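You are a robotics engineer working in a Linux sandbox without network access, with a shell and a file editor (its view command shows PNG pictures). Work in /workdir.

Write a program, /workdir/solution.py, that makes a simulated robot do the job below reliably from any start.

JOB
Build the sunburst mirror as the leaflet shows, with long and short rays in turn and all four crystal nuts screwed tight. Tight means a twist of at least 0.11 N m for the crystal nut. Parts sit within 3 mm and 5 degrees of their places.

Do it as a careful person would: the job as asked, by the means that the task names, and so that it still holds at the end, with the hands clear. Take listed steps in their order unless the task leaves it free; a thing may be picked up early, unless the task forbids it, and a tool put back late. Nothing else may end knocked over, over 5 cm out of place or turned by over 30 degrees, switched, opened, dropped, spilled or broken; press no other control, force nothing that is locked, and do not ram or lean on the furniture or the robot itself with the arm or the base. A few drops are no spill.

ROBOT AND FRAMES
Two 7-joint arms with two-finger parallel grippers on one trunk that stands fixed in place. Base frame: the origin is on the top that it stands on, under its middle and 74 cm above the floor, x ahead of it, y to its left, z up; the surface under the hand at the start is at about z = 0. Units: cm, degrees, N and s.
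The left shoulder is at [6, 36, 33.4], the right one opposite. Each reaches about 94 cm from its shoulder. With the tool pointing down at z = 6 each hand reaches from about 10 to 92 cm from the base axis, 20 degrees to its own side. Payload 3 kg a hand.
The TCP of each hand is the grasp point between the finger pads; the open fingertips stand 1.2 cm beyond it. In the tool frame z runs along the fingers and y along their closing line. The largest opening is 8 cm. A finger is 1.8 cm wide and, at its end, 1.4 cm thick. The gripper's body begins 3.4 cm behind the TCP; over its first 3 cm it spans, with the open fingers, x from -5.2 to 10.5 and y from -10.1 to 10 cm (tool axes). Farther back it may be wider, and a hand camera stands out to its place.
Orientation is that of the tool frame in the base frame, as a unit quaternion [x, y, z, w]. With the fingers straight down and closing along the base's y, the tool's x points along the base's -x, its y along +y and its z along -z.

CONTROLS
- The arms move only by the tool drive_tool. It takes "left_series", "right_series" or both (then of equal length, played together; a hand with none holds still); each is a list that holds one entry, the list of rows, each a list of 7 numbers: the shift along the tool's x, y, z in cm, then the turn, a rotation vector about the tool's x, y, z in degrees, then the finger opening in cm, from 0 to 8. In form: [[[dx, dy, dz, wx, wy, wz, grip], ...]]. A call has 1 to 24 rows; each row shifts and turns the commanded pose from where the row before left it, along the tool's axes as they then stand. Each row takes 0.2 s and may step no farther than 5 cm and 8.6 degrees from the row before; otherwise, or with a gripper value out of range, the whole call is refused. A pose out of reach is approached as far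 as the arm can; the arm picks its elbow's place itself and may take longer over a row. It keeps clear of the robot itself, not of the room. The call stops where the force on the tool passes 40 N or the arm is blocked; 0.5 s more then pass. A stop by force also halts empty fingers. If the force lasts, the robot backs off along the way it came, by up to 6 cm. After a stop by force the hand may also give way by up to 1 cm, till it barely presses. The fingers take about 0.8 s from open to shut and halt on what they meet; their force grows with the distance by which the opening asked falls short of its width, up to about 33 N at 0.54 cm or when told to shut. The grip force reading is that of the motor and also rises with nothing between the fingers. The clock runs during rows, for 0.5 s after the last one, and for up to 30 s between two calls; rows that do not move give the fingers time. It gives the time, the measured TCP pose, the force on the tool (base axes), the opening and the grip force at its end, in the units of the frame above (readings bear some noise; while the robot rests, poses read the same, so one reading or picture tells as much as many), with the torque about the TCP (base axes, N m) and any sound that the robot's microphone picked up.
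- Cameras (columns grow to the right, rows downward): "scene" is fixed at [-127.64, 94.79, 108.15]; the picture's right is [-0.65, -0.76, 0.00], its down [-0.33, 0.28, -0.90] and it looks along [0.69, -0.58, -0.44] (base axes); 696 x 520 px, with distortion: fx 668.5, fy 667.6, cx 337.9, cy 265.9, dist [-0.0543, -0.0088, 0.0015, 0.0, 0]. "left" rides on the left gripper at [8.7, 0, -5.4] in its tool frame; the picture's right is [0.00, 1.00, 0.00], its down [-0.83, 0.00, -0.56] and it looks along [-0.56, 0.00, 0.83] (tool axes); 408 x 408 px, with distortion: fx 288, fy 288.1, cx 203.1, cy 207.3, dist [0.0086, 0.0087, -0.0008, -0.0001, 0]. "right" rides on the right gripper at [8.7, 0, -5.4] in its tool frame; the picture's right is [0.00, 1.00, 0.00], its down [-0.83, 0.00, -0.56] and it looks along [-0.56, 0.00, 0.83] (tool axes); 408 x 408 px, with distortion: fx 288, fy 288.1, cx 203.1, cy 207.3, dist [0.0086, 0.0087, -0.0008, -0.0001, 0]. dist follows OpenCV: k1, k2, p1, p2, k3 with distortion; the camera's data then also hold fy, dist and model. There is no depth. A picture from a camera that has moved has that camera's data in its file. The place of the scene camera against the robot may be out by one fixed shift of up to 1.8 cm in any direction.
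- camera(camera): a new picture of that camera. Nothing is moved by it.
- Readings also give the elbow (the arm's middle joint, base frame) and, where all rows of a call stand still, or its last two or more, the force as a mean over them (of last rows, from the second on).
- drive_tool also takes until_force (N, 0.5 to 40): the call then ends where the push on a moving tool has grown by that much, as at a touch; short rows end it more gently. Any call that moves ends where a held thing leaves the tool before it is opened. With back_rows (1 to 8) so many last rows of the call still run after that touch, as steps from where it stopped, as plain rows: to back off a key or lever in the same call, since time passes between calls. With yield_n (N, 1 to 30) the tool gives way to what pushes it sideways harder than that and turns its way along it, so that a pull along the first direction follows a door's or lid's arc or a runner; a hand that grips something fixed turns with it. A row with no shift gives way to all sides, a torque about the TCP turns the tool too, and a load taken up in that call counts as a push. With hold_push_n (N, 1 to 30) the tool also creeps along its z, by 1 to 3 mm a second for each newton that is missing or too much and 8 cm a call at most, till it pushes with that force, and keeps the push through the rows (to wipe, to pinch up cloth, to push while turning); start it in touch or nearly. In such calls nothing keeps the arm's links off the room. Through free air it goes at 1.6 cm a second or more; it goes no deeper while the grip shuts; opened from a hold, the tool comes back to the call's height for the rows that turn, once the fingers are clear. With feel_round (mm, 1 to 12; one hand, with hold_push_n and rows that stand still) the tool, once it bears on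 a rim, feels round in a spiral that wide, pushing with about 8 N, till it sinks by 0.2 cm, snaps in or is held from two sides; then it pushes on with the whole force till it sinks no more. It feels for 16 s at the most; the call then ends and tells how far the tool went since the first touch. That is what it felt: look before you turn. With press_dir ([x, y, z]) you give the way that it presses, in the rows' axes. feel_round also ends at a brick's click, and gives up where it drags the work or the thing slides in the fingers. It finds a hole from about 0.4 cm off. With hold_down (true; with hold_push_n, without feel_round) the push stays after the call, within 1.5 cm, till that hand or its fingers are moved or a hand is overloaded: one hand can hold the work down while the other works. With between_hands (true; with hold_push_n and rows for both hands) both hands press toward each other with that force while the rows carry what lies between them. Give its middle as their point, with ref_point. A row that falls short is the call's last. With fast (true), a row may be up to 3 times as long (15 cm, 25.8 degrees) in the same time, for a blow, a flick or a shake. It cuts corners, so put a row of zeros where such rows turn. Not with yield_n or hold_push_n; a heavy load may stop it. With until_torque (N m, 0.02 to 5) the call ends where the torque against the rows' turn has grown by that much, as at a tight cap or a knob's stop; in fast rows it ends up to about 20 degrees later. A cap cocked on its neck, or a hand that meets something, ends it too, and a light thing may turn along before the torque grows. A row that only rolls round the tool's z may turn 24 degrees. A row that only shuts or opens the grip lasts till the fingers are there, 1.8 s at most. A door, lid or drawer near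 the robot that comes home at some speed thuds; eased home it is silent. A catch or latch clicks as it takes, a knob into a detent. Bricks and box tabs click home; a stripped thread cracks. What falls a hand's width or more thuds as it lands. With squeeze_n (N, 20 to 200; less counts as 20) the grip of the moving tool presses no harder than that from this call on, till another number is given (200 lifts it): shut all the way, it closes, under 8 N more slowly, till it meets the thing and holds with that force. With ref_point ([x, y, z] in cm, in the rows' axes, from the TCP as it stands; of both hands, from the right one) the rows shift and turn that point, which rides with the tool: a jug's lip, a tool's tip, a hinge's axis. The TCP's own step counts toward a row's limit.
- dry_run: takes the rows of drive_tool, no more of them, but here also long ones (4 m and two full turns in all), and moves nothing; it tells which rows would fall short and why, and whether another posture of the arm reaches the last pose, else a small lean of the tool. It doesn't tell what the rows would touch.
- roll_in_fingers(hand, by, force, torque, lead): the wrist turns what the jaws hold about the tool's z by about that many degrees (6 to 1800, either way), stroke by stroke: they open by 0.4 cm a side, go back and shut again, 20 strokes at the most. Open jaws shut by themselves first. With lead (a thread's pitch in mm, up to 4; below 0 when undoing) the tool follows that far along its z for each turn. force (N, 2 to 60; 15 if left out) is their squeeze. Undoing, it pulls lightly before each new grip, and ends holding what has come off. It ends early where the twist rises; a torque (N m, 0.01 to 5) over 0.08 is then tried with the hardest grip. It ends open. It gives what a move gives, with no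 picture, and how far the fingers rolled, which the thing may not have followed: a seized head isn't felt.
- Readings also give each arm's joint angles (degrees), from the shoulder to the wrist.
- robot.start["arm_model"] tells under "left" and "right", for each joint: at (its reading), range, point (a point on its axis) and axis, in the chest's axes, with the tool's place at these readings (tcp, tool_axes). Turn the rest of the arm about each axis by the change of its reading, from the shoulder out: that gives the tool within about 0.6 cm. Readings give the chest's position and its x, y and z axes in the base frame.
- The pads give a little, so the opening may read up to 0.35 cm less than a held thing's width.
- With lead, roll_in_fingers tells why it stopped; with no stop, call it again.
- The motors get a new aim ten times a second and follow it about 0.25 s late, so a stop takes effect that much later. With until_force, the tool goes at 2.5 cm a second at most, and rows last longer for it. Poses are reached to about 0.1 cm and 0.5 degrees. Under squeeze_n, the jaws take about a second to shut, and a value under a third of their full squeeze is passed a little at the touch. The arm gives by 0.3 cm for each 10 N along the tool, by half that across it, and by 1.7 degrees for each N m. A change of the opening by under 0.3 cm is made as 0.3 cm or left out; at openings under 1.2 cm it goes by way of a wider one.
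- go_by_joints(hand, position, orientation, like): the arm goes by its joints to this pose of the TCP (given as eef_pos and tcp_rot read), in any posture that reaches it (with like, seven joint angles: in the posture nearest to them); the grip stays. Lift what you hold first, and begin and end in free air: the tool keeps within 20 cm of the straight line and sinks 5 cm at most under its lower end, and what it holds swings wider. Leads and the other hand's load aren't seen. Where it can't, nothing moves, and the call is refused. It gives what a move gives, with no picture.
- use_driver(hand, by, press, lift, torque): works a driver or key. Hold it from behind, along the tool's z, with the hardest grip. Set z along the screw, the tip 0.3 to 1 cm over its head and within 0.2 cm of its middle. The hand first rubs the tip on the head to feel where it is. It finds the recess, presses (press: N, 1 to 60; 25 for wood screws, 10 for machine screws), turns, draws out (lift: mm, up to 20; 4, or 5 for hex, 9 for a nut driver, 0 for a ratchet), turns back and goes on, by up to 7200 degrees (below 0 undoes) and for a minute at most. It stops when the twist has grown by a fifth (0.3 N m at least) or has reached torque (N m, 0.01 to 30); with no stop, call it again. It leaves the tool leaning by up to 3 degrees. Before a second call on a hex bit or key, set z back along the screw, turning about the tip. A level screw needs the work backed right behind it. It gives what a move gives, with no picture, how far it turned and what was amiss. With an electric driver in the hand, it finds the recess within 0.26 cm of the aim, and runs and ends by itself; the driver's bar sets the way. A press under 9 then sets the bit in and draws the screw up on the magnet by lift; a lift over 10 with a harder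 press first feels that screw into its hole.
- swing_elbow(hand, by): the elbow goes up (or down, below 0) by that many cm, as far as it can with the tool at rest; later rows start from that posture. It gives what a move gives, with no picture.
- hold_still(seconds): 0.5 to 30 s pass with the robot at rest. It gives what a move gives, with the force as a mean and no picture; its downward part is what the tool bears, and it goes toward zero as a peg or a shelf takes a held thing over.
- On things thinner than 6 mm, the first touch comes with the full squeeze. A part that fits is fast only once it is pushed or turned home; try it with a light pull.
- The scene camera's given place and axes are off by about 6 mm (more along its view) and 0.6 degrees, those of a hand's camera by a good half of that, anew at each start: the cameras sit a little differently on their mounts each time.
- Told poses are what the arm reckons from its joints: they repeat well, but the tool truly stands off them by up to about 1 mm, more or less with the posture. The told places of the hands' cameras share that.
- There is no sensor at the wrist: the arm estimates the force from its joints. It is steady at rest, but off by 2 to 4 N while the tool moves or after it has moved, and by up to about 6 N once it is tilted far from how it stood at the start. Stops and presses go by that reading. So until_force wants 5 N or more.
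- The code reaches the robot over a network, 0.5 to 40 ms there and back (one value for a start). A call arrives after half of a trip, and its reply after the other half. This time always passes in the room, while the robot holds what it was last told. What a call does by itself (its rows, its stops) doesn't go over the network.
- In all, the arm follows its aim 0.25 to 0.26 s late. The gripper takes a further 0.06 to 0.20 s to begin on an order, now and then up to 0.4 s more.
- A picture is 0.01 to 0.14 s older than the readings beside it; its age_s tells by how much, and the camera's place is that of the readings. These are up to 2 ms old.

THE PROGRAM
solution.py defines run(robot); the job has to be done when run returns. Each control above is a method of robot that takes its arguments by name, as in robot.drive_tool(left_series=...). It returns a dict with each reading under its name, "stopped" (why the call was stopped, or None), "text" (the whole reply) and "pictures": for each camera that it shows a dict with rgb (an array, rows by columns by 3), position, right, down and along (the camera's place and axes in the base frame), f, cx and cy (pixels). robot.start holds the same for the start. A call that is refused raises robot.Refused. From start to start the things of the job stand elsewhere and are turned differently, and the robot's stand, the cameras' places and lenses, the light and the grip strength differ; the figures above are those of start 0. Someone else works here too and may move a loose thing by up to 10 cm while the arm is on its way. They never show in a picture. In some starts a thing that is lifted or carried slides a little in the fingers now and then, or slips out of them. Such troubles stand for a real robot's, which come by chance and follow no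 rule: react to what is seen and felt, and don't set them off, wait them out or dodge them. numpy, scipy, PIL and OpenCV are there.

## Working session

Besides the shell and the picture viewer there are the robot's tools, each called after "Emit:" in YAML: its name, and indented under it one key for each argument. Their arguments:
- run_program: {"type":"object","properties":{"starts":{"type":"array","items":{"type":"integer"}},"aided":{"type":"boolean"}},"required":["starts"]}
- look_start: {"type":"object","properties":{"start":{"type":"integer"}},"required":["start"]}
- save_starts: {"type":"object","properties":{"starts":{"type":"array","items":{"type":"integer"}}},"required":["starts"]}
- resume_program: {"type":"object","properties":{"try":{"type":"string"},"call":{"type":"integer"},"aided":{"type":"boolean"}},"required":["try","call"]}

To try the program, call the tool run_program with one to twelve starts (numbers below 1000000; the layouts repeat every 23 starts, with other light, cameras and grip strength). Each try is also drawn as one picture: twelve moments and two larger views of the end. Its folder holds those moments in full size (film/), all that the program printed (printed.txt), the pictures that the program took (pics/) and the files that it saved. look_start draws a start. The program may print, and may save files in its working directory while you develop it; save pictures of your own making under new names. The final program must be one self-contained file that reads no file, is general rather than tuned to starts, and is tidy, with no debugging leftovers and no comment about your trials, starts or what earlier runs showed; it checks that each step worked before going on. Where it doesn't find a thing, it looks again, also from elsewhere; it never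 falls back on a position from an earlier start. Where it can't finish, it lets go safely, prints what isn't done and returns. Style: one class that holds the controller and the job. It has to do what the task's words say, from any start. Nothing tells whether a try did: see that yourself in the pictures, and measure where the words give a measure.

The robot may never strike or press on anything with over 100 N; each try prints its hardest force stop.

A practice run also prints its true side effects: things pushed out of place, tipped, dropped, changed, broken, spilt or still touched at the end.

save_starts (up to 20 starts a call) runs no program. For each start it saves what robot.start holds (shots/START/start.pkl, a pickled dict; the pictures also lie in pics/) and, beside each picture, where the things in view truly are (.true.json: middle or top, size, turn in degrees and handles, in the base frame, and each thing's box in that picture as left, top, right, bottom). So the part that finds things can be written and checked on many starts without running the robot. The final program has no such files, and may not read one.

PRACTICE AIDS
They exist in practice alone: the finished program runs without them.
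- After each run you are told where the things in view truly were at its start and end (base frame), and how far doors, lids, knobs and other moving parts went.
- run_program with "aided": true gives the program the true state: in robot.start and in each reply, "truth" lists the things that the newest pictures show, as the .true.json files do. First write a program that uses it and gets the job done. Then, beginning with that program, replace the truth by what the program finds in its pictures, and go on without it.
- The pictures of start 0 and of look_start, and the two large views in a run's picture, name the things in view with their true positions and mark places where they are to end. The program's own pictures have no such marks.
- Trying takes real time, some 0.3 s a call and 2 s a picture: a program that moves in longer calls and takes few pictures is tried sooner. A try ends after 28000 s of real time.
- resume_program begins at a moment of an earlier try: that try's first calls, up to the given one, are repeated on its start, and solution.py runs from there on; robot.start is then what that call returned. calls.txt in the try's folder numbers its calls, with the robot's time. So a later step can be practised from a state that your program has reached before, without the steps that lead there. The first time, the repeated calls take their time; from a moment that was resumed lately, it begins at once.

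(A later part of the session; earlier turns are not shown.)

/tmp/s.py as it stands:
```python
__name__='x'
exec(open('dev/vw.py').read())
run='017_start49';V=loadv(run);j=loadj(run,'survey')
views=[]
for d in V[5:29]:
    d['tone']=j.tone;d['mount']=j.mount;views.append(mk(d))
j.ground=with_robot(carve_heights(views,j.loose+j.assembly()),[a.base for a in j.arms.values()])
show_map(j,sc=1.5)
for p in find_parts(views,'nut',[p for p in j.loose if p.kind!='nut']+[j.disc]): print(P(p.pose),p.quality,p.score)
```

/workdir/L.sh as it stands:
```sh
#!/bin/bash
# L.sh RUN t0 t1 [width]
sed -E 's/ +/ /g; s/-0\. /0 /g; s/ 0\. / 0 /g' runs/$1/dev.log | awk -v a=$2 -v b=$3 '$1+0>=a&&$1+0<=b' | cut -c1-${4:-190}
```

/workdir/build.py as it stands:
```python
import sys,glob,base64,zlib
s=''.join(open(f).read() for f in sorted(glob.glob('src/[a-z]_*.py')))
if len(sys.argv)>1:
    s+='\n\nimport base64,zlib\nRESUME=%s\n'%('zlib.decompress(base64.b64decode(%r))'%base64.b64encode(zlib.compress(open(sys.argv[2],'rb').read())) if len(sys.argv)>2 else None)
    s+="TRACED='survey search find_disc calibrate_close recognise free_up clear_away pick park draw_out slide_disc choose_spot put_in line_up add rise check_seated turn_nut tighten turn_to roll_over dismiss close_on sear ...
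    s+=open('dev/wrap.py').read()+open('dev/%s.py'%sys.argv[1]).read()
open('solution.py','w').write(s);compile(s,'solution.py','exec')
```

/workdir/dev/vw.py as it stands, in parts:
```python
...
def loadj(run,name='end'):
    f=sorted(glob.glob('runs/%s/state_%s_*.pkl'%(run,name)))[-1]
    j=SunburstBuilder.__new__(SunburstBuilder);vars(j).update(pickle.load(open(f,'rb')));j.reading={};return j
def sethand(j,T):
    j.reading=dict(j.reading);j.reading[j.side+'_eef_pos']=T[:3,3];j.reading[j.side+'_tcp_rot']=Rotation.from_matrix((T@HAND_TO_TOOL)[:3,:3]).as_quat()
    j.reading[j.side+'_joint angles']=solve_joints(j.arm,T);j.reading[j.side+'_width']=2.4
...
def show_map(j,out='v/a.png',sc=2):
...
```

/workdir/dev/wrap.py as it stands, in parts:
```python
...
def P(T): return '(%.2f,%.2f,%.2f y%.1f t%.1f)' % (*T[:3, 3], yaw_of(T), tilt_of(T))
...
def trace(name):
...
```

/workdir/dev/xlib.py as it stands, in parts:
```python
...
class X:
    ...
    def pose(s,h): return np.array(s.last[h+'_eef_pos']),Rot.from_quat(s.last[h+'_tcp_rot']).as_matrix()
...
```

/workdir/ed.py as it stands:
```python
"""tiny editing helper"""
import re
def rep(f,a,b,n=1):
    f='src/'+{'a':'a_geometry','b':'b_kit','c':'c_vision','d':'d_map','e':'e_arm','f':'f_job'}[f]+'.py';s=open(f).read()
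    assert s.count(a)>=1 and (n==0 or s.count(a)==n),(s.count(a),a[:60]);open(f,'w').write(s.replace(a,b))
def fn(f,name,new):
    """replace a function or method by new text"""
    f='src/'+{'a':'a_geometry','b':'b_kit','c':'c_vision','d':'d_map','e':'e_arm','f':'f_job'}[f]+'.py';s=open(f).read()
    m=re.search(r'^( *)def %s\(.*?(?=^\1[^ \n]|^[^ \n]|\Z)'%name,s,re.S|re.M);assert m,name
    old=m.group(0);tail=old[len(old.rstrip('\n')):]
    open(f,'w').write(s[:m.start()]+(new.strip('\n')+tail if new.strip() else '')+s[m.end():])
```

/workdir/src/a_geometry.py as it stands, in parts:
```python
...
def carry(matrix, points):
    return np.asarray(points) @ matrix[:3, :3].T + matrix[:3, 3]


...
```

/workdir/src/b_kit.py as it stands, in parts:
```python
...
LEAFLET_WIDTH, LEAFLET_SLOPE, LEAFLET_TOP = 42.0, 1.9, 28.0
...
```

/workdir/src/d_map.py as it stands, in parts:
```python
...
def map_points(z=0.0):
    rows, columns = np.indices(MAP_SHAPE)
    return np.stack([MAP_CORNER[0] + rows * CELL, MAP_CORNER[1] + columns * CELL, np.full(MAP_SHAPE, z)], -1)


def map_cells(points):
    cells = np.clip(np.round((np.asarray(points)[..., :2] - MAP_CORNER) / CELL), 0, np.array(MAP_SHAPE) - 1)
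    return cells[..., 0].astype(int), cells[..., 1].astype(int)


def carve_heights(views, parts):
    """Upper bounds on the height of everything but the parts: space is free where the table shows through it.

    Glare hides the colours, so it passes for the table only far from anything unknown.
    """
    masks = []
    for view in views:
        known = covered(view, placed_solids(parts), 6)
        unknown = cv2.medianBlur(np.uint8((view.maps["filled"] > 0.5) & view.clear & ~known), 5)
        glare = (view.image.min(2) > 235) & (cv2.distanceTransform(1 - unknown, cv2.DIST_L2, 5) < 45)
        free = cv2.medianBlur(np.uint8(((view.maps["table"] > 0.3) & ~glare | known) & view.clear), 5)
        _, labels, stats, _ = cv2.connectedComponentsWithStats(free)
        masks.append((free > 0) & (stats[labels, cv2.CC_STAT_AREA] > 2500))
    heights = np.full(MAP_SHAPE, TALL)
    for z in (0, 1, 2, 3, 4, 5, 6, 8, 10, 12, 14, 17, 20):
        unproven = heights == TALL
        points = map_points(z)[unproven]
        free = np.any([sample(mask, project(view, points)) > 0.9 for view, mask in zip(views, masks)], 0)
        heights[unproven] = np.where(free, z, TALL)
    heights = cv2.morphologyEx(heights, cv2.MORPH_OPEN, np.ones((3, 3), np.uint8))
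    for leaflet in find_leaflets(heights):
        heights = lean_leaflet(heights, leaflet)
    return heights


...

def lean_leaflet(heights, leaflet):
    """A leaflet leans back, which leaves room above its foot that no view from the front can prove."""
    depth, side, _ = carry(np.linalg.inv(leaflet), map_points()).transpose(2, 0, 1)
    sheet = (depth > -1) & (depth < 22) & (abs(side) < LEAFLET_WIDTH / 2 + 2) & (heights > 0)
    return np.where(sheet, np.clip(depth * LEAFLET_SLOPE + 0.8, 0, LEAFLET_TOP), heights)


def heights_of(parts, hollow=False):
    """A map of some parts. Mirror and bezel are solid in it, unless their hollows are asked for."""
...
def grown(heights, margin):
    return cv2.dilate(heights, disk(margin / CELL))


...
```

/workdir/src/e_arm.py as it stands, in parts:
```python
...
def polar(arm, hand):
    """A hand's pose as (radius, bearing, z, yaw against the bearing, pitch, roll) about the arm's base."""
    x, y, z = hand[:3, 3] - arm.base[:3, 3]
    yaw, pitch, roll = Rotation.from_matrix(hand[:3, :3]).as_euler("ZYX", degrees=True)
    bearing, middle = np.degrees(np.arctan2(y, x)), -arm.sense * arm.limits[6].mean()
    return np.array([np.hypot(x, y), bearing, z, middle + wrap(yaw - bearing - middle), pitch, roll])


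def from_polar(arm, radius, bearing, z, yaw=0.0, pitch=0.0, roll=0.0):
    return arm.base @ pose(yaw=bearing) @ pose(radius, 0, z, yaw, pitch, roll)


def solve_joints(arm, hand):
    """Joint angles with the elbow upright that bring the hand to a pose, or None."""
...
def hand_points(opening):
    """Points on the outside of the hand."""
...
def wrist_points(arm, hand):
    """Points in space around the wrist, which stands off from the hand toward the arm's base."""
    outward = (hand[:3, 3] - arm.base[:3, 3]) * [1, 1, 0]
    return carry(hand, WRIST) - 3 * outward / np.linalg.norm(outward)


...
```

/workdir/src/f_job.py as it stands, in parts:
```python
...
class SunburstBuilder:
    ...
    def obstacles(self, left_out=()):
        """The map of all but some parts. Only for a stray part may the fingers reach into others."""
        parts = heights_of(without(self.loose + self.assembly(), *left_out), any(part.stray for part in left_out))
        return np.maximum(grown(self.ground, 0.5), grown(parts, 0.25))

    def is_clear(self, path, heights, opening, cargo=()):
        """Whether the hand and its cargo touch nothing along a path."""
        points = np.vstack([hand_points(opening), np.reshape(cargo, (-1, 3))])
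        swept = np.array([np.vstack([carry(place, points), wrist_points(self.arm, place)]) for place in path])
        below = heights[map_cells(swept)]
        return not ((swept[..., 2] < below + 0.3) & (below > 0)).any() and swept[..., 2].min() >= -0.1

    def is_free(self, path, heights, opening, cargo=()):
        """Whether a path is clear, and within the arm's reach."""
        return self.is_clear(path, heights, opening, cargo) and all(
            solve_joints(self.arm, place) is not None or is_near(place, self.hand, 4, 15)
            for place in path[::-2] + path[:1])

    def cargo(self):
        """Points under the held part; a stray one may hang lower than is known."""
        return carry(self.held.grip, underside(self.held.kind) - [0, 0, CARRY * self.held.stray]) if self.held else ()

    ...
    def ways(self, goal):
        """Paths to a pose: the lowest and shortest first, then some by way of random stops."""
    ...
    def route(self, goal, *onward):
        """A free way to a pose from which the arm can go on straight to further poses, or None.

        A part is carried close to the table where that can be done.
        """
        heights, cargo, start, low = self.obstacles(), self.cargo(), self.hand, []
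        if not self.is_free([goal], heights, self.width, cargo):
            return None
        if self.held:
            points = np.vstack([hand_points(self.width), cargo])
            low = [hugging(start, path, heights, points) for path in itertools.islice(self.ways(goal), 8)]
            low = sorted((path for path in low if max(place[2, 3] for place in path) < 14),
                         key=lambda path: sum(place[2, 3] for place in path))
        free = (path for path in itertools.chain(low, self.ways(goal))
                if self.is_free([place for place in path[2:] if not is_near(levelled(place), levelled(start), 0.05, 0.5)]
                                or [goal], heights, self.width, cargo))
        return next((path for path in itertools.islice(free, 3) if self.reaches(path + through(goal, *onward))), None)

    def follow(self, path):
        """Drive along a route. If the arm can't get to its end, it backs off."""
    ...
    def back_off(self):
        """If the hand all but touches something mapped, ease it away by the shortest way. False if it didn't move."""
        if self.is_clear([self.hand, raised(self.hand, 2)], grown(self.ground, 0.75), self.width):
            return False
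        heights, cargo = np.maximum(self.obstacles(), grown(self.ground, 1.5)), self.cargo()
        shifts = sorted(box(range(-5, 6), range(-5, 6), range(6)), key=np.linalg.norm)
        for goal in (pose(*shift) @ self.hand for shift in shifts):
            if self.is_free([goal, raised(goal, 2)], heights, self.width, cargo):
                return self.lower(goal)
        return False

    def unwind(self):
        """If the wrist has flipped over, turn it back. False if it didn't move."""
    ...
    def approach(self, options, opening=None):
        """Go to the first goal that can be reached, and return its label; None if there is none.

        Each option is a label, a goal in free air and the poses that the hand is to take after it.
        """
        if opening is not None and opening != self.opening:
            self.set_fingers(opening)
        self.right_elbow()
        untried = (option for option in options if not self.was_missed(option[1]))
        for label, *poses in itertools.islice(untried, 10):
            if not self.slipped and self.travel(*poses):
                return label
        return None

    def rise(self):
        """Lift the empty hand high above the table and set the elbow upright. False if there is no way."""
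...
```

Emit:
resume_program:
  try: "028_start132"
  call: 2705

```text
start 132: the program ran to its end; ended at 1299 s after 100 calls; force stops 0; side effects: none; picture: runs/031_start132/film.png
truly, at the start (base frame, cm): backing disc middle [27.8, 19.0, 1.7], turned -86.0 degrees; long gold ray middle [17.7, 38.7, 0.6], turned 98.0 degrees; short silver ray middle [22.4, 42.0, 0.6], turned 85.0 degrees; long gold ray middle [27.5, 43.5, 0.6], turned 89.0 degrees; short silver ray middle [31.4, 43.7, 0.6], turned 85.0 degrees; long gold ray middle [37.2, 45.6, 0.6], turned 88.0 degrees; short silver ray middle [42.8, 38.2, 0.6], turned 86.0 degrees; long gold ray middle [12.3, 3.5, 0.6], turned -100.0 degrees; short silver ray middle [19.8, -1.8, 0.6], turned -98.0 degrees; long gold ray middle [27.1, -3.8, 0.6], turned -83.0 degrees; short silver ray middle [32.8, -7.6, 0.6], turned -91.0 degrees; long gold ray middle [37.8, -5.8, 0.6], turned -89.0 degrees; short silver ray middle [42.7, -5.3, 0.6], turned -97.0 degrees; gold-rimmed mirror middle [38.0, -25.9, 0.8], turned -85.0 degrees; copper bezel middle [27.1, 63.1, 0.8], turned -119.0 degrees; crystal nut middle [15.4, -20.0, 1.6], turned -92.0 degrees
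truly, at the end (base frame, cm): backing disc middle [27.7, -0.4, 1.7], turned -106.0 degrees; long gold ray middle [20.8, 6.9, 1.2], turned 134.0 degrees; short silver ray middle [25.7, 7.9, 1.2], turned 103.0 degrees; long gold ray middle [30.5, 9.3, 1.2], turned 74.0 degrees; short silver ray middle [33.9, 5.5, 1.2], turned 44.0 degrees; long gold ray middle [37.4, 2.0, 1.2], turned 14.0 degrees; short silver ray middle [19.5, 1.9, 1.2], turned 164.0 degrees; long gold ray middle [24.9, -10.0, 1.2], turned -106.0 degrees; short silver ray middle [21.5, -6.3, 1.2], turned -137.0 degrees; long gold ray middle [18.0, -2.8, 1.2], turned -166.0 degrees; short silver ray middle [29.8, -8.7, 1.2], turned -76.0 degrees; long gold ray middle [34.6, -7.6, 1.2], turned -46.0 degrees; short silver ray middle [35.9, -2.8, 1.2], turned -16.0 degrees; gold-rimmed mirror middle [27.6, -0.4, 2.7], turned -74.0 degrees; copper bezel middle [27.7, -0.4, 3.0], turned 164.0 degrees; crystal nut middle [24.2, 3.5, 4.2], turned 80.0 degrees
q left [ 143.   42.  -87.  149. -112.  -32.  118.] (22.17,4.94,12.04 y-64.4 t17.1) [-6.22, 16.42, 56.5]
q left [ 143.   42.  -87.  149. -112.  -32.  118.] (22.17,4.94,12.04 y-64.4 t17.1) [-6.22, 16.42, 56.5]
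t 1298.8 fitted 14 cpu 2
```

```bash
cd /workdir && cut -c1-330 runs/031_start132/dev.log | awk 'NR<=12 || (NR>81 && NR%2==0)'; ./L.sh 028_start132 1178 1210 170 | grep -v " fit " | tail -22
```

```text
1295.8 0 False (26.76,-3.89,9.99 y-62.5 t25.1) left hand would fall short: row 7, 8, 9, 10, 11, 12, 13, 14, 15, 16 (row 7: the arm would meet the robot's body; short by 0.4 cm and 1.0 degrees; another posture of the arm reaches the last pose)
1295.8 1 False (23.54,2.31,10.00 y-62.5 t25.1) left hand would fall short: row 8, 9, 10, 11, 12, 13, 14, 15, 16 (row 8: the arm would meet the robot's body; short by 0.7 cm and 2.0 degrees; another posture of the arm reaches the last pose)
1295.8 2 True (31.39,-12.77,10.00 y-62.5 t25.1) left hand would fall short: row 7, 8, 9, 10, 11, 12, 13, 14, 15, 16, 17, 18 (row 7: the arm would meet the robot's body; short by 2.4 cm and 4.0 degrees; another posture of the arm reaches the last pose)
1295.8 3 True (11.87,-8.59,9.99 y-82.5 t25.1) left hand would fall short: row 7, 8, 9, 10, 11, 12, 13, 14, 15, 16 (row 7: the arm would meet the robot's body; short by 0.7 cm and 1.0 degrees; another posture of the arm reaches the last pose)
1295.8 4 False (10.95,-1.66,10.00 y-82.5 t25.1) left hand would fall short: row 8, 9, 10, 11, 12, 13, 14, 15, 16, 17 (row 8: the arm would meet the robot's body; short by 0.6 cm and 2.0 degrees; another posture of the arm reaches the last pose)
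1295.8 5 False (13.17,-18.51,10.00 y-82.5 t25.1) left hand would fall short: row 6, 7, 8, 9, 10, 11, 12, 13, 14, 15, 16, 17, 18 (row 6: the arm would meet the robot's body; short by 0.9 cm and 1.0 degrees; no clear posture reaches the last pose from here; it does with the tool turned by [-12.0, 8.0, 5.0] degrees about the base a
1295.8 6 True (39.16,5.62,9.99 y-42.5 t25.1) left hand would fall short: row 7, 8, 9, 10, 11, 12, 13, 14, 15, 16 (row 7: the arm would meet the robot's body; short by 0.3 cm and 0.0 degrees; another posture of the arm reaches the last pose)
1295.8 7 False (34.00,10.34,10.00 y-42.5 t25.1) left hand would fall short: row 8, 9, 10, 11, 12, 13, 14, 15, 17 (row 8: the arm would meet the robot's body; short by 1.0 cm and 2.0 degrees; another posture of the arm reaches the last pose)
1295.8 8 False (46.54,-1.14,10.00 y-42.5 t25.1) left hand would fall short: row 7, 8, 9, 10, 11, 12, 13, 14, 15, 16, 17, 18 (row 7: the arm would meet the robot's body; short by 3.0 cm and 4.0 degrees; another posture of the arm reaches the last pose)
1295.8 9 True (26.76,-3.89,9.99 y-62.5 t25.1) left hand would fall short: row 10, 11, 12, 13, 14, 15, 16, 17, 18, 19, 20 (row 10: the arm would meet the robot's body; short by 1.4 cm and 3.0 degrees; another posture of the arm reaches the last pose)
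1295.8 10 True (23.54,2.31,10.00 y-62.5 t25.1) left hand would fall short: row 11, 12, 13, 14, 15, 16, 17, 18, 19, 20 (row 11: joint 6, 7 at its end (1 is at the shoulder); short by 1.2 cm and 4.0 degrees; another posture of the arm reaches the last pose)
1295.8 11 True (31.39,-12.77,10.00 y-62.5 t25.1) left hand would fall short: row 9, 10, 11, 12, 13, 14, 15, 16, 17, 18, 19, 20 (row 9: the arm would meet the robot's body; short by 1.5 cm and 3.0 degrees; another posture of the arm reaches the last pose)
1295.8 [-4. -4.  0.] left hand would fall short: row 1, 2 (row 1: joint 6, 7 at its end (1 is at the shoulder); short by 4.9 cm and 1.0 degrees; another posture of the arm reaches the last pose)
1295.8 [-4.  0.  0.] left hand would fall short: row 1, 2 (row 1: joint 6, 7 at its end (1 is at the shoulder); short by 3.1 cm and 0.0 degrees; no clear posture reaches the last pose from here; it does with the tool turned by [-6.0, 13.0, -3.0] degrees about the base axes)
1295.8 [-4.  4.  0.] left hand would fall short: row 2 (row 2: joint 1, 6, 7 at its end (1 is at the shoulder); short by 8.4 cm and 0.0 degrees; no clear posture reaches the last pose from here; it does with the tool turned by [5.0, 14.0, 0.0] degrees about the base axes)
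1295.8 [ 0. -4.  0.] left hand would fall short: row 1, 2 (row 1: joint 6, 7 at its end (1 is at the shoulder); short by 3.1 cm and 1.0 degrees; another posture of the arm reaches the last pose)
1295.8 [0. 0. 0.] every row is in reach
1295.8 [0. 4. 0.] every row is in reach
1295.8 [ 4. -4.  0.] left hand would fall short: row 1, 2 (row 1: joint 6, 7 at its end (1 is at the shoulder); short by 2.9 cm and 1.0 degrees; another posture of the arm reaches the last pose)
1295.8 [4. 0. 0.] every row is in reach
1295.8 [4. 4. 0.] every row is in reach
1298.8 .840 swing  (22.17,4.94,12.04 y-64.4 t17.1) w3.56 F [-1.9, -1.9, 0.7] T 0.11 q [  42  -87  149 -112  118]  | left hand out of reach, approached as far as the arm can: row 1
1194.3 park
1195.1 .810 swing (30.33,59.63,4.38 y-6.0 t0.2) w1.96 F [-1.5, -0.9, 0.1] T 0.02 q [ 29 -36 138 -135 82] | left hand out of reach, approached as far as the arm can: row 1
1196.9 .811 drive 4 (33.52,55.96,2.34 y11.1 t0.4) w1.96 F [0.1, -1.0, 0.4] T -0.05 q [ 32 -35 138 -129 101] 
1196.9 look v181
1196.9 measure_held v181
1197.9 .813 drive 2 (33.55,56.00,2.47 y11.0 t0.2) w1.96 F [-2.4, -0.9, 0.3] T -0.09 q [ 32 -35 138 -128 100] 
1199.6 .814 drive 6 (33.41,55.92,1.36 y11.0 t0.3) w1.96 F [-1.4, 0.2, 1.0] T 0.1 q [ 33 -32 138 -126 97] 
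1200.7 .815 drive 2 (33.40,55.91,1.35 y10.7 t0.3) w3.16 F [-1.7, -0.7, 0.9] T 0.11 q [ 33 -32 138 -126 97] 
1201.8 .816 drive 3 (33.38,55.90,6.36 y10.7 t0.3) w3.16 F [-0.4, -2.3, -0.7] T 0.01 q [ 28 -44 139 -134 106] 
1201.8 FAILED too many
1201.8 pick nut(27.20,-22.24,0.00 y-27.5 t0.0)
1201.8 turn_to (27.20,-22.24,0.00 y-27.5 t0.0)
1201.8 rise
1201.8 <rise False cpu1
1203.5 .817 drive 2 (33.37,55.91,6.35 y10.7 t0.3) w3.47 F [-0.5, -2.4, -0.7] T 0.01 q [ 28 -44 139 -134 106] 
1204.3 .818 swing (33.37,55.91,6.35 y10.7 t0.3) w3.47 F [-0.5, -2.3, -0.6] T 0.01 q [ 28 -44 139 -134 106] | left hand out of reach, approached as far as the arm can: row
1204.3 free_up nut(27.20,-22.24,0.00 y-27.5 t0.0)
1204.3 <free_up False cpu0
1204.3 dismiss nut(27.20,-22.24,0.00 y-27.5 t0.0)
1204.3 search (27.20,-22.24,0.00 y-27.5 t0.0)
1204.3 search_around (27.20,-22.24,0.00 y-27.5 t0.0)
1208.1 .819 swing (33.37,55.91,6.35 y10.7 t0.3) w3.47 F [-0.5, -2.3, -0.7] T 0.02 q [ 28 -44 139 -134 106] | left hand out of reach, approached as far as the arm can: row
```

```bash
cd /workdir && cat > dev/m9.py <<'EOF'
for n in ('unwind','back_off'): trace(n)
def main(j):
    print('q',np.round(j.joints),P(j.hand))
    print('rise',j.rise(),np.round(j.joints),P(j.hand))
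EOF
python build.py m9 runs/028_start132/state_end_839.pkl; grep -E " 120[01]\.[0-9] s drive" runs/028_start132/calls.txt;  grep -E " 71[0-3]\.[0-9] s drive" runs/028_start109/calls.txt; ./L.sh 028_start130 735 800 150 | grep -v " fit " | head -30; ./L.sh 028_start102 1300 1330 150 | grep -v " fit " | head -20
```

```text
1233 1200.7 s drive_tool
1234 1201.8 s drive_tool
521 710.8 s drive_tool
522 711.9 s drive_tool
523 713.2 s drive_tool
 735.1 .435 drive 5 (46.17,5.69,4.55 y22.2 t49.9) w1.94 F [-2.1, 1.2, -1.0] T 0.13 q [61 12 68 5 20] 
 735.1 PARK nut (-0.62,0.00,-2.27 y25.1 t28.0) w1.94
 735.1 park
 739.0 .436 drive 14 (47.66,7.16,3.28 y-4.0 t27.9) w1.94 F [-2.0, 0.7, 1.3] T -0.25 q [ 43 -34 123 -20 82] 
 739.0 look v85
 739.0 measure_held v85
 740.1 .438 drive 2 (47.36,7.11,3.27 y-4.2 t28.3) w1.94 F [-2.8, -0.8, 0.5] T -0.2 q [ 43 -35 124 -20 83] 
 741.8 .439 drive 6 (47.40,7.15,2.38 y-3.8 t28.1) w1.94 F [-3.3, -1.2, 2.0] T 0.01 q [ 44 -34 123 -20 83] 
 742.9 .440 drive 2 (47.41,7.16,2.27 y-3.8 t28.1) w3.17 F [-3.6, 0.0, -1.1] T 0.07 q [ 44 -34 123 -20 83] 
 744.3 .441 drive 4 (47.37,7.12,7.18 y-3.8 t28.1) w3.17 F [-1.7, 1.4, -1.6] T -0.05 q [ 37 -36 126 -21 81] 
 744.3 pick nut(48.19,7.11,0.00 y18.5 t0.0)
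 744.3 turn_to (48.19,7.11,0.00 y18.5 t0.0)
 745.2 .442 drive 2 (47.37,7.13,7.18 y-3.8 t28.1) w3.46 F [-1.6, 1.4, -1.6] T -0.05 q [ 37 -36 126 -21 81] 
 746.6 .443 swing (47.39,7.14,7.23 y-3.8 t28.3) w3.46 F [-2.3, 0.8, -0.7] T -0.25 q [ 31 -17 122 -53 103] | right hand out of reach, approached as far
 749.2 .444 drive 10 (48.18,7.10,8.95 y41.0 t0.5) w3.46 F [-2.2, 1.2, -0.5] T -0.16 q [ 33 25 115 -22 19] 
 749.2 recognise nut(48.19,7.11,0.00 y18.5 t0.0)
 749.2 look v86
 749.2 <recognise True cpu0
 749.2 close_on nut(47.39,7.18,0.00 y14.1 t0.0) (0.00,0.00,2.90 y22.5 t0.0)
 750.4 .446 drive 2 (47.41,7.20,5.09 y36.6 t0.2) w3.46 F [-0.9, -0.3, -0.1] T -0.08 q [ 37 22 114 -24 26] 
 752.4 .447 drive 7 (47.38,7.26,2.86 y36.7 t0.4) w3.46 F [-1.8, 0.4, 0.1] T 0.12 q [ 40 20 114 -26 27] 
 753.5 .448 drive 2 (47.38,7.26,2.86 y36.7 t0.4) w1.94 F [-1.8, 0.5, 0.4] T 0.12 q [ 40 20 114 -26 27] 
 754.4 .449 drive 2 (47.39,7.22,3.83 y36.7 t0.4) w1.94 F [-2.5, 0.8, 0.9] T 0.0 q [ 38 21 114 -25 26] 
 754.4 RECOVERED 2 84 s
 758.0 .450 drive 15 (21.87,-5.31,4.36 y97.4 t30.1) w1.94 F [-3.4, 2.2, -0.8] T -0.2 q [ 31 22 159 -71 -4] 
 758.0 DROP (21.19,-4.09,1.86 y73.4 t30.1)
 759.2 .451 drive 2 (21.98,-5.26,4.34 y97.4 t30.1) w3.64 F [-3.0, 1.3, -1.1] T -0.12 q [ 31 22 159 -71 -4] 
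 760.3 .452 drive 3 (21.96,-5.26,8.33 y97.4 t30.1) w3.64 F [-2.2, 0.4, 0.4] T -0.19 q [ 25 27 153 -104 32] 
 760.3 search (21.30,-4.04,1.84 y73.4 t30.1)
 760.3 search_around (21.30,-4.04,1.84 y73.4 t30.1)
1300.2 .791 drive 2 (43.88,-31.38,1.53 y-59.3 t12.0) w1.97 F [-0.1, 0.7, 3.1] T -0.04 q [ 24 -28 154 -52 118] 
1301.5 .792 drive 4 (43.48,-30.91,4.52 y-59.3 t12.0) w1.97 F [0.7, 1.0, -1.8] T -0.23 q [ 16 -29 157 -44 109] 
1301.5 PARK lying nut (-0.31,-0.00,-1.54 y-180.0 t12.0) w1.97
1301.5 park
1307.4 .793 drive 24 (39.92,-23.67,4.27 y102.3 t12.3) w1.97 F [0.2, 1.1, 0.1] T -0.23 q [ 31 -28 136 -121 28] 
1309.5 .794 drive 22 (38.80,-21.40,4.09 y154.9 t11.6) w1.97 F [-1.3, 0.6, -0.9] T -0.1 q [ 34 -1 123 -164 27] | right hand out of reach, approached as
1311.1 .795 drive 5 (39.44,-22.58,4.29 y127.8 t12.0) w1.97 F [-0.9, 0.5, -0.7] T -0.25 q [ 32 -10 128 -147 32] 
1322.6 .796 drive 12 (39.38,-22.60,2.66 y127.3 t12.1) w1.97 F [0.1, 0.0, 0.7] T -0.28 q [ 34 -9 128 -146 31] stopped in row 6 (right hand): the force 
1323.7 .797 drive 2 (39.38,-22.60,2.65 y127.3 t12.1) w3.16 F [0.2, 0.0, 0.9] T -0.28 q [ 34 -9 128 -146 31] 
1325.0 .798 drive 4 (39.41,-22.59,7.69 y127.3 t12.0) w3.16 F [-0.6, 1.0, -2.5] T -0.2 q [ 27 -2 128 -158 45] 
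1325.0 search (39.41,-22.59,7.69 y127.3 t12.0)
1325.0 search_around (39.41,-22.59,7.69 y127.3 t12.0)
1325.0 <search_around False cpu2
1325.0 find_disc
1325.0 FAILED the backing disc was lost from sight
1325.0 pick nut(27.68,-76.56,0.00 y17.5 t0.0)
1325.0 turn_to (27.68,-76.56,0.00 y17.5 t0.0)
1325.0 rise
1325.0 <rise False cpu1
```

Emit:
resume_program:
  try: "028_start132"
  call: 1234

```text
start 132: the program ran to its end; ended at 1217 s after 19 calls; force stops 0; side effects: none; picture: runs/032_start132/film.png
truly, at the start (base frame, cm): backing disc middle [27.8, 19.0, 1.7], turned -86.0 degrees; long gold ray middle [17.7, 38.7, 0.6], turned 98.0 degrees; short silver ray middle [22.4, 42.0, 0.6], turned 85.0 degrees; long gold ray middle [27.5, 43.5, 0.6], turned 89.0 degrees; short silver ray middle [31.4, 43.7, 0.6], turned 85.0 degrees; long gold ray middle [37.2, 45.6, 0.6], turned 88.0 degrees; short silver ray middle [42.8, 38.2, 0.6], turned 86.0 degrees; long gold ray middle [12.3, 3.5, 0.6], turned -100.0 degrees; short silver ray middle [19.8, -1.8, 0.6], turned -98.0 degrees; long gold ray middle [27.1, -3.8, 0.6], turned -83.0 degrees; short silver ray middle [32.8, -7.6, 0.6], turned -91.0 degrees; long gold ray middle [37.8, -5.8, 0.6], turned -89.0 degrees; short silver ray middle [42.7, -5.3, 0.6], turned -97.0 degrees; gold-rimmed mirror middle [38.0, -25.9, 0.8], turned -85.0 degrees; copper bezel middle [27.1, 63.1, 0.8], turned -119.0 degrees; crystal nut middle [15.4, -20.0, 1.6], turned -92.0 degrees
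truly, at the end (base frame, cm): backing disc middle [27.7, -0.4, 1.7], turned -106.0 degrees; long gold ray middle [20.8, 6.9, 1.2], turned 134.0 degrees; short silver ray middle [25.7, 7.9, 1.2], turned 103.0 degrees; long gold ray middle [30.5, 9.3, 1.2], turned 74.0 degrees; short silver ray middle [33.9, 5.5, 1.2], turned 44.0 degrees; long gold ray middle [37.4, 2.0, 1.2], turned 14.0 degrees; short silver ray middle [19.5, 1.9, 1.2], turned 164.0 degrees; long gold ray middle [24.9, -10.0, 1.2], turned -106.0 degrees; short silver ray middle [21.5, -6.3, 1.2], turned -137.0 degrees; long gold ray middle [18.0, -2.8, 1.2], turned -166.0 degrees; short silver ray middle [29.8, -8.7, 1.2], turned -76.0 degrees; long gold ray middle [34.6, -7.6, 1.2], turned -46.0 degrees; short silver ray middle [35.9, -2.8, 1.2], turned -16.0 degrees; gold-rimmed mirror middle [27.6, -0.4, 2.7], turned -74.0 degrees; copper bezel middle [27.7, -0.4, 3.0], turned 164.0 degrees; crystal nut middle [15.4, -20.0, 1.6], turned -92.0 degrees
q [  -2.   28.  -44.  139. -134.  -28.  106.] (33.41,55.92,6.37 y10.7 t0.3)
rise True [-37. -18.   1. 149.  -1.  21.   1.] (46.45,65.23,32.99 y36.0 t28.2)
t 1216.6 fitted 14 cpu 1
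```

```bash
cd /workdir && python build.py m9 runs/028_start109/state_end_1055.pkl; grep -E " 760\.[0-9] s drive" runs/028_start130/calls.txt; grep -E " 1325\.[0-9] s drive" runs/028_start102/calls.txt; ls runs/028_start130/state*
```

```text
537 760.3 s drive_tool
978 1325.0 s drive_tool
runs/028_start130/state_end_990.pkl
runs/028_start130/state_last_986.pkl
```

Emit:
resume_program:
  try: "028_start109"
  call: 523

```text
start 109: the program ran to its end; ended at 713 s after 0 calls; force stops 0; side effects: none; picture: runs/033_start109/film.png
truly, at the start (base frame, cm): backing disc middle [27.8, 19.0, 1.7], turned -85.0 degrees; long gold ray middle [17.7, 38.7, 0.6], turned 98.0 degrees; short silver ray middle [22.4, 42.0, 0.6], turned 85.0 degrees; long gold ray middle [27.5, 43.5, 0.6], turned 89.0 degrees; short silver ray middle [31.4, 43.7, 0.6], turned 85.0 degrees; long gold ray middle [37.2, 45.6, 0.6], turned 88.0 degrees; short silver ray middle [42.8, 38.2, 0.6], turned 86.0 degrees; long gold ray middle [12.3, 3.5, 0.6], turned -100.0 degrees; short silver ray middle [19.8, -1.8, 0.6], turned -98.0 degrees; long gold ray middle [27.1, -3.8, 0.6], turned -83.0 degrees; short silver ray middle [32.8, -7.6, 0.6], turned -91.0 degrees; long gold ray middle [37.8, -5.8, 0.6], turned -89.0 degrees; short silver ray middle [42.7, -5.3, 0.6], turned -97.0 degrees; copper bezel middle [27.1, 63.2, 0.8], turned -119.0 degrees; crystal nut middle [15.4, -20.0, 1.6], turned -92.0 degrees; crystal nut middle [10.6, -20.1, 1.6], turned -67.0 degrees
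truly, at the end (base frame, cm): backing disc middle [27.8, 19.0, 1.7], turned -85.0 degrees; long gold ray middle [17.7, 38.7, 0.6], turned 98.0 degrees; short silver ray middle [22.4, 42.0, 0.6], turned 85.0 degrees; long gold ray middle [27.5, 43.5, 0.6], turned 89.0 degrees; short silver ray middle [31.4, 43.7, 0.6], turned 85.0 degrees; long gold ray middle [37.2, 45.6, 0.6], turned 88.0 degrees; short silver ray middle [42.8, 38.2, 0.6], turned 86.0 degrees; long gold ray middle [12.3, 3.5, 0.6], turned -100.0 degrees; short silver ray middle [20.4, -1.8, 0.6], turned -97.0 degrees; long gold ray middle [27.1, -3.8, 0.6], turned -83.0 degrees; short silver ray middle [32.8, -7.6, 0.6], turned -91.0 degrees; long gold ray middle [37.8, -5.8, 0.6], turned -89.0 degrees; short silver ray middle [42.7, -5.3, 0.6], turned -97.0 degrees; gold-rimmed mirror middle [38.0, -25.9, 0.8], turned -85.0 degrees; copper bezel middle [27.1, 63.2, 0.8], turned -119.0 degrees; crystal nut middle [15.4, -20.0, 1.6], turned -92.0 degrees
q [-35.  36.   2. 111.  10.  82.   9.] (44.63,56.19,6.61 y47.6 t50.0)
rise False [-35.  36.   2. 111.  10.  82.   9.] (44.63,56.19,6.61 y47.6 t50.0)
t 713.2 fitted 0 cpu 25
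```

```bash
cd /workdir && export OMP_NUM_THREADS=1 OPENBLAS_NUM_THREADS=1; ./L.sh 032_start132 0 9999 250; cat > /tmp/t.py <<'EOF'
__name__='x';exec(open('dev/vw.py').read())
j=loadj('028_start109');T=pose(44.63,56.19,6.61,47.6,50);sethand(j,T);j.reading[j.side+'_width']=3.17
pts=np.vstack([carry(T,hand_points(3.17)),wrist_points(j.arm,T)])
for m in (0.01,.5,1.5):
    H=grown(j.ground,m)[map_cells(pts)];bad=(pts[:,2]<H+.3)&(H>0)
    print(m,np.flatnonzero(bad),len(pts));print(np.c_[pts[bad],H[bad]].round(1)[:6])
show_map(j)
EOF
python /tmp/t.py
```

```text
1201.8 rise
1201.8 back_off
1201.8 <back_off False cpu0
1201.8 unwind
1204.0 .840 drive 14 (38.78,73.55,9.81 y34.7 t25.6) w3.47 F [-2.4, 0.2, 0.1] T -0.19 q [ 55 -72 123 -111 119] | left hand out of reach, approached as far as the arm can: row 7 (row 7: joint 6, 7 at its end (1 is at the shoulder); short by 2.9 cm and 
1204.9 .841 drive 2 (40.37,71.99,9.71 y30.8 t26.1) w3.47 F [-3.0, 0.5, 0.2] T -0.17 q [ 49 -69 126 -108 112] 
1204.9 <unwind False cpu0
1204.9 back_off
1204.9 <back_off False cpu0
1204.9 unwind
1206.4 .842 drive 10 (46.18,72.16,8.49 y33.0 t31.2) w3.47 F [-1.6, 0.7, 0.1] T -0.11 q [ 62 -73 120 -98 119] | left hand out of reach, approached as far as the arm can: row 2 (row 2: joint 6, 7 at its end (1 is at the shoulder); short by 0.8 cm and 2
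1207.5 .843 drive 3 (46.82,72.73,8.46 y32.1 t32.5) w3.47 F [-1.7, 0.5, 0.3] T -0.12 q [ 60 -71 122 -92 112] 
1207.5 <unwind False cpu0
1211.3 .844 drive 13 (46.45,65.25,33.00 y35.7 t28.2) w3.47 F [-2.2, -2.5, 1.6] T 0.06 q [ 20 -150 148 22 -16] 
1216.6 .845 go_by (46.45,65.23,32.99 y36.0 t28.2) w3.47 F [-1.9, -1.3, 0.8] T -0.01 q [-18 1 149 -1 1] 
1216.6 CHECKPOINT end 845
0.01 [] 144
[]
0.5 [] 144
[]
1.5 [132 133 135] 144
[[60.3 74.9 17.7 26.2]
 [56.5 77.4 18.6 99. ]
 [49.8 76.7 24.6 99. ]]
```

```bash
cd /workdir && export OMP_NUM_THREADS=1 OPENBLAS_NUM_THREADS=1; cat > /tmp/t.py <<'EOF'
__name__='x';exec(open('dev/vw.py').read())
j=loadj('028_start109');T=pose(44.63,56.19,6.61,47.6,50);sethand(j,T);j.reading[j.side+'_width']=3.17
goal=from_polar(j.arm,45,polar(j.arm,T)[1],33,0,20);H=j.obstacles()
print(polar(j.arm,T),j.is_free([goal],H,3.17))
for path in itertools.islice(j.ways(goal),0,70,9):
    c=[j.is_clear([p],H,3.17) for p in path];r=[solve_joints(j.arm,p) is not None for p in path]
    print(''.join('.' if a and b else 'C' if not a else 'R' for a,b in zip(c,r)))
    p=path[c.index(False)] if False in c else None
    if p is not None:
        pts=np.vstack([carry(p,hand_points(3.17)),wrist_points(j.arm,p)]);h=H[map_cells(pts)];bad=(pts[:,2]<h+.3)&(h>0);print(P(p),np.flatnonzero(bad),np.c_[pts[bad],h[bad]].round(1)[:2])
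EOF
python /tmp/t.py
```

```text
[43.61 27.59  6.61 20.01 50.    0.  ] True
.CCCCCCCC....................
(44.71,56.23,8.43 y46.2 t47.9) [135] [[49.9 76.1 27.2 99. ]]
.CCCCCCCC....................
(44.71,56.23,8.43 y46.2 t47.9) [135] [[49.9 76.1 27.2 99. ]]
..CCCCCCCC....................
(44.64,56.20,9.21 y46.9 t48.9) [135] [[49.8 76.4 27.6 99. ]]
CCCCCC.....................................
(43.88,55.80,7.08 y47.6 t50.0) [135] [[49.  76.3 25.1 99. ]]
...........CCCCCC...............
(44.98,56.37,17.44 y45.7 t47.1) [135] [[50.2 76.  36.5 99. ]]
..CCCCCCCCCCC..CCCCCCCCC..CCC..............
(45.75,56.77,9.19 y47.6 t50.0) [132] [[61.5 75.5 20.3 27.2]]
....CCCCCCCCCCCCCCCCCCCCCCCC..........................................................
(45.09,57.41,8.43 y44.5 t49.8) [133] [[58.1 77.7 20.5 21.5]]
....C.C.................................................................CC..............................
(41.70,55.20,8.14 y52.5 t46.1) [132] [[55.1 74.7 21.1 99. ]]
```

View /workdir/v/a.png

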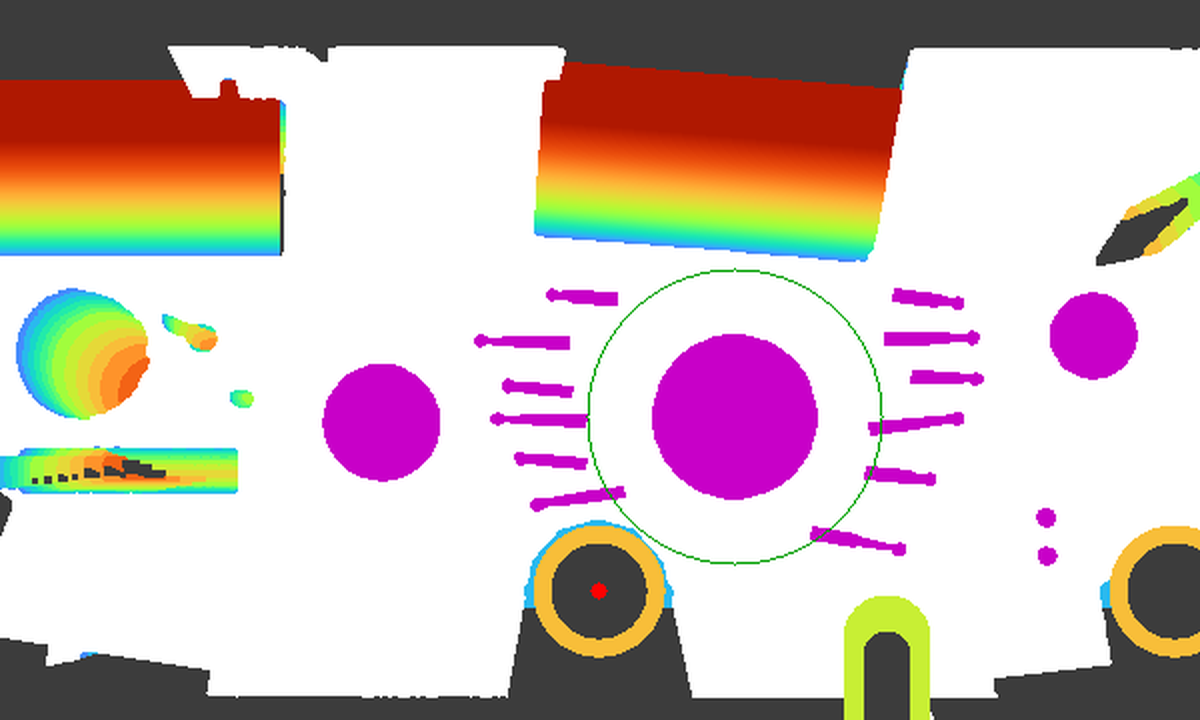

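```bash
cd /workdir && cat > /tmp/e.py <<'EOF'
import sys;sys.path.insert(0,'.')
from ed import *
fn('d','lean_leaflet','''
def lean_leaflet(heights, leaflet):
    """A leaflet leans back, which leaves room above its foot that no view from the front can prove."""
    depth, side, _ = carry(np.linalg.inv(leaflet), map_points()).transpose(2, 0, 1)
    beyond = np.where((depth > -1) & (depth < 22) & (heights > 0), abs(side) - LEAFLET_WIDTH / 2, np.inf)
    leant = np.where(beyond < 2, np.clip(depth * LEAFLET_SLOPE + 0.8, 0, LEAFLET_TOP), heights)
    return np.where((beyond >= 2) & (beyond < 5), cv2.morphologyEx(leant, cv2.MORPH_OPEN, np.ones((7, 7))), leant)
''')
rep('f','''        if not self.is_free([goal], heights, self.width, cargo):
            return None
        if self.held:
''','''        if self.held:
''')
fn('f','travel','''
    def travel(self, goal, *onward):
        """Go by a route to a pose. False if the hand doesn't get there."""
        if self.slipped or not self.is_free([goal], self.obstacles(), self.width, self.cargo()):
            return False
        path = self.route(goal, *onward)
        if path is None and self.back_off() | self.unwind():
            path = self.route(goal, *onward)
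        return path is not None and not self.slipped and self.follow(path)
''')
rep('f','''        for label, *poses in itertools.islice(untried, 10):
            if not self.slipped and self.travel(*poses):
                return label
        return None
''','''        return next((label for label, *poses in itertools.islice(untried, 10) if self.travel(*poses)), None)
''')
rep('f','grown(self.ground, 0.75), self.width','grown(self.ground, 1.25), self.width')
rep('f','grown(self.ground, 1.5))','grown(self.ground, 2))')
EOF
python /tmp/e.py; grep -n "self.route(" src/f_job.py; python build.py m9 runs/028_start130/state_end_990.pkl
```

```text
310:        path = self.route(goal, *onward)
312:            path = self.route(goal, *onward)
```

Emit:
resume_program:
  try: "028_start130"
  call: 537

```text
start 130: the program ran to its end; ended at 768 s after 8 calls; force stops 0; side effects: none; picture: runs/034_start130/film.png
truly, at the start (base frame, cm): backing disc middle [25.6, -33.6, 1.7], turned -109.0 degrees; long gold ray middle [9.2, -10.8, 0.6], turned 84.0 degrees; short silver ray middle [26.8, -9.4, 0.6], turned 67.0 degrees; long gold ray middle [19.7, -7.3, 0.6], turned 90.0 degrees; short silver ray middle [31.6, -12.8, 0.6], turned 89.0 degrees; long gold ray middle [36.2, -8.4, 0.6], turned 90.0 degrees; short silver ray middle [40.1, -4.3, 0.6], turned 95.0 degrees; long gold ray middle [6.6, -52.1, 0.6], turned -69.0 degrees; short silver ray middle [16.5, -59.8, 0.6], turned -83.0 degrees; long gold ray middle [28.0, -56.4, 0.6], turned -101.0 degrees; short silver ray middle [33.7, -53.3, 0.6], turned -92.0 degrees; long gold ray middle [37.4, -58.8, 0.6], turned -87.0 degrees; short silver ray middle [41.5, -44.8, 0.6], turned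 -93.0 degrees; gold-rimmed mirror middle [40.9, -74.6, 0.8], turned -95.0 degrees; copper bezel middle [25.0, 11.8, 0.8], turned -80.0 degrees; crystal nut middle [6.1, -67.1, 1.6], turned -56.0 degrees
truly, at the end (base frame, cm): backing disc middle [25.6, -33.6, 1.7], turned -109.0 degrees; long gold ray middle [9.2, -10.8, 0.6], turned 84.0 degrees; short silver ray middle [26.8, -9.4, 0.6], turned 66.0 degrees; long gold ray middle [19.7, -7.3, 0.6], turned 90.0 degrees; short silver ray middle [31.6, -12.8, 0.6], turned 89.0 degrees; long gold ray middle [36.2, -8.4, 0.6], turned 90.0 degrees; short silver ray middle [40.1, -4.3, 0.6], turned 95.0 degrees; long gold ray middle [28.0, -56.4, 0.6], turned -101.0 degrees; short silver ray middle [33.7, -53.3, 0.6], turned -92.0 degrees; long gold ray middle [37.4, -58.8, 0.6], turned -87.0 degrees; short silver ray middle [41.8, -44.8, 0.6], turned -90.0 degrees; gold-rimmed mirror middle [40.9, -74.6, 0.8], turned -95.0 degrees; copper bezel middle [25.0, 11.8, 0.8], turned -80.0 degrees; crystal nut middle [22.6, -7.2, 1.0], turned -162.0 degrees; crystal nut middle [24.8, -70.3, 1.6], turned -110.0 degrees; crystal nut middle [31.3, -73.2, 1.6], turned -104.0 degrees
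q [   2.   25.   27.  153. -104.  -20.   32.] (21.97,-5.27,8.33 y97.4 t30.1)
rise True [ 57.  -4.   6. 121.   0.  83.  -0.] (26.80,3.86,33.04 y62.5 t19.9)
t 767.8 fitted 0 cpu 1
```

```bash
cd /workdir && ./L.sh 034_start130 0 9999 200; python build.py m9 runs/028_start102/state_end_1020.pkl
```

```text
 760.3 rise
 760.3 back_off
 760.3 <back_off False cpu0
 760.3 unwind
 763.5 .991 drive 12 (26.77,3.90,9.95 y62.8 t24.8) w3.35 F [0.0, 2.1, 0.8] T 0.23 q [ 27 45 128 -22 16] 
 765.5 .992 drive 7 (26.77,3.86,33.03 y62.4 t20.1) w3.35 F [-2.5, -0.8, -0.3] T 0.1 q [ -7 53 121 5 -5] 
 767.8 .993 go_by (26.80,3.86,33.04 y62.5 t19.9) w3.35 F [-2.7, 0.9, 0.2] T 0.29 q [ -4 6 121 0 0] 
 767.8 CHECKPOINT end 993
```

Emit:
resume_program:
  try: "028_start102"
  call: 978

```text
start 102: the program ran to its end; ended at 1335 s after 14 calls; force stops 1, the hardest at 40 N; side effects: none; picture: runs/035_start102/film.png
truly, at the start (base frame, cm): backing disc middle [29.6, -43.0, 1.7], turned -68.0 degrees; long gold ray middle [18.6, -14.6, 0.6], turned 93.0 degrees; long gold ray middle [28.1, -17.6, 0.6], turned 99.0 degrees; short silver ray middle [32.8, -17.5, 0.6], turned 87.0 degrees; long gold ray middle [37.4, -20.7, 0.6], turned 90.0 degrees; short silver ray middle [42.6, -23.7, 0.6], turned 81.0 degrees; long gold ray middle [8.8, -60.0, 0.6], turned -60.0 degrees; short silver ray middle [26.6, -63.2, 0.6], turned -112.0 degrees; long gold ray middle [16.3, -69.8, 0.6], turned -80.0 degrees; short silver ray middle [31.7, -65.8, 0.6], turned -94.0 degrees; long gold ray middle [36.6, -64.1, 0.6], turned -97.0 degrees; short silver ray middle [42.3, -66.5, 0.6], turned -76.0 degrees; gold-rimmed mirror middle [40.0, -85.7, 0.8], turned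 -95.0 degrees; copper bezel middle [35.5, 1.4, 0.8], turned -113.0 degrees; crystal nut middle [10.8, -70.4, 1.6], turned -75.0 degrees; crystal nut middle [10.1, -82.9, 1.6], turned -109.0 degrees
truly, at the end (base frame, cm): backing disc middle [29.6, -43.0, 1.7], turned -68.0 degrees; long gold ray middle [18.6, -14.6, 0.6], turned 93.0 degrees; long gold ray middle [28.1, -17.6, 0.6], turned 99.0 degrees; short silver ray middle [32.8, -17.5, 0.6], turned 87.0 degrees; long gold ray middle [37.3, -20.7, 0.6], turned 89.0 degrees; short silver ray middle [42.4, -23.7, 0.6], turned 77.0 degrees; long gold ray middle [8.8, -60.0, 0.6], turned -60.0 degrees; short silver ray middle [26.6, -63.2, 0.6], turned -112.0 degrees; long gold ray middle [16.3, -69.8, 0.6], turned -80.0 degrees; short silver ray middle [31.7, -65.8, 0.6], turned -94.0 degrees; long gold ray middle [36.3, -64.1, 0.6], turned -96.0 degrees; short silver ray middle [42.4, -66.4, 0.6], turned -81.0 degrees; gold-rimmed mirror middle [40.0, -85.7, 0.8], turned -95.0 degrees; copper bezel middle [35.5, 1.4, 0.8], turned -113.0 degrees; crystal nut middle [10.8, -70.4, 1.6], turned -75.0 degrees; crystal nut middle [10.1, -82.9, 1.6], turned -109.0 degrees
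q [  13.   27.   -2.  128. -158.  -32.   45.] (39.39,-22.55,7.68 y127.3 t12.0)
rise True [ 22.  -4.  -1. 121.   0.  83.  -0.] (47.78,-19.39,33.07 y21.9 t20.0)
t 1334.5 fitted 0 cpu 1
```

```bash
cd /workdir && ./L.sh 035_start102 0 9999 330
```

```text
1325.0 rise
1325.0 back_off
1325.0 <back_off False cpu0
1325.0 unwind
1331.7 .1021 drive 24 (41.32,-21.82,10.01 y22.3 t25.4) w3.46 F [-0.3, 0.0, -1.8] T 0.13 q [ 11 -1 142 0 0] 
1332.4 .1022 drive 1 (41.33,-21.82,10.01 y22.3 t25.4) w3.46 F [-0.4, 0.1, -1.8] T 0.13 q [ 11 -1 142 0 0] 
1334.5 .1023 drive 8 (47.78,-19.39,33.07 y21.9 t20.0) w3.46 F [0.7, 1.6, -1.2] T 0.12 q [ -4 -1 121 0 0] 
1334.5 CHECKPOINT end 1023
```

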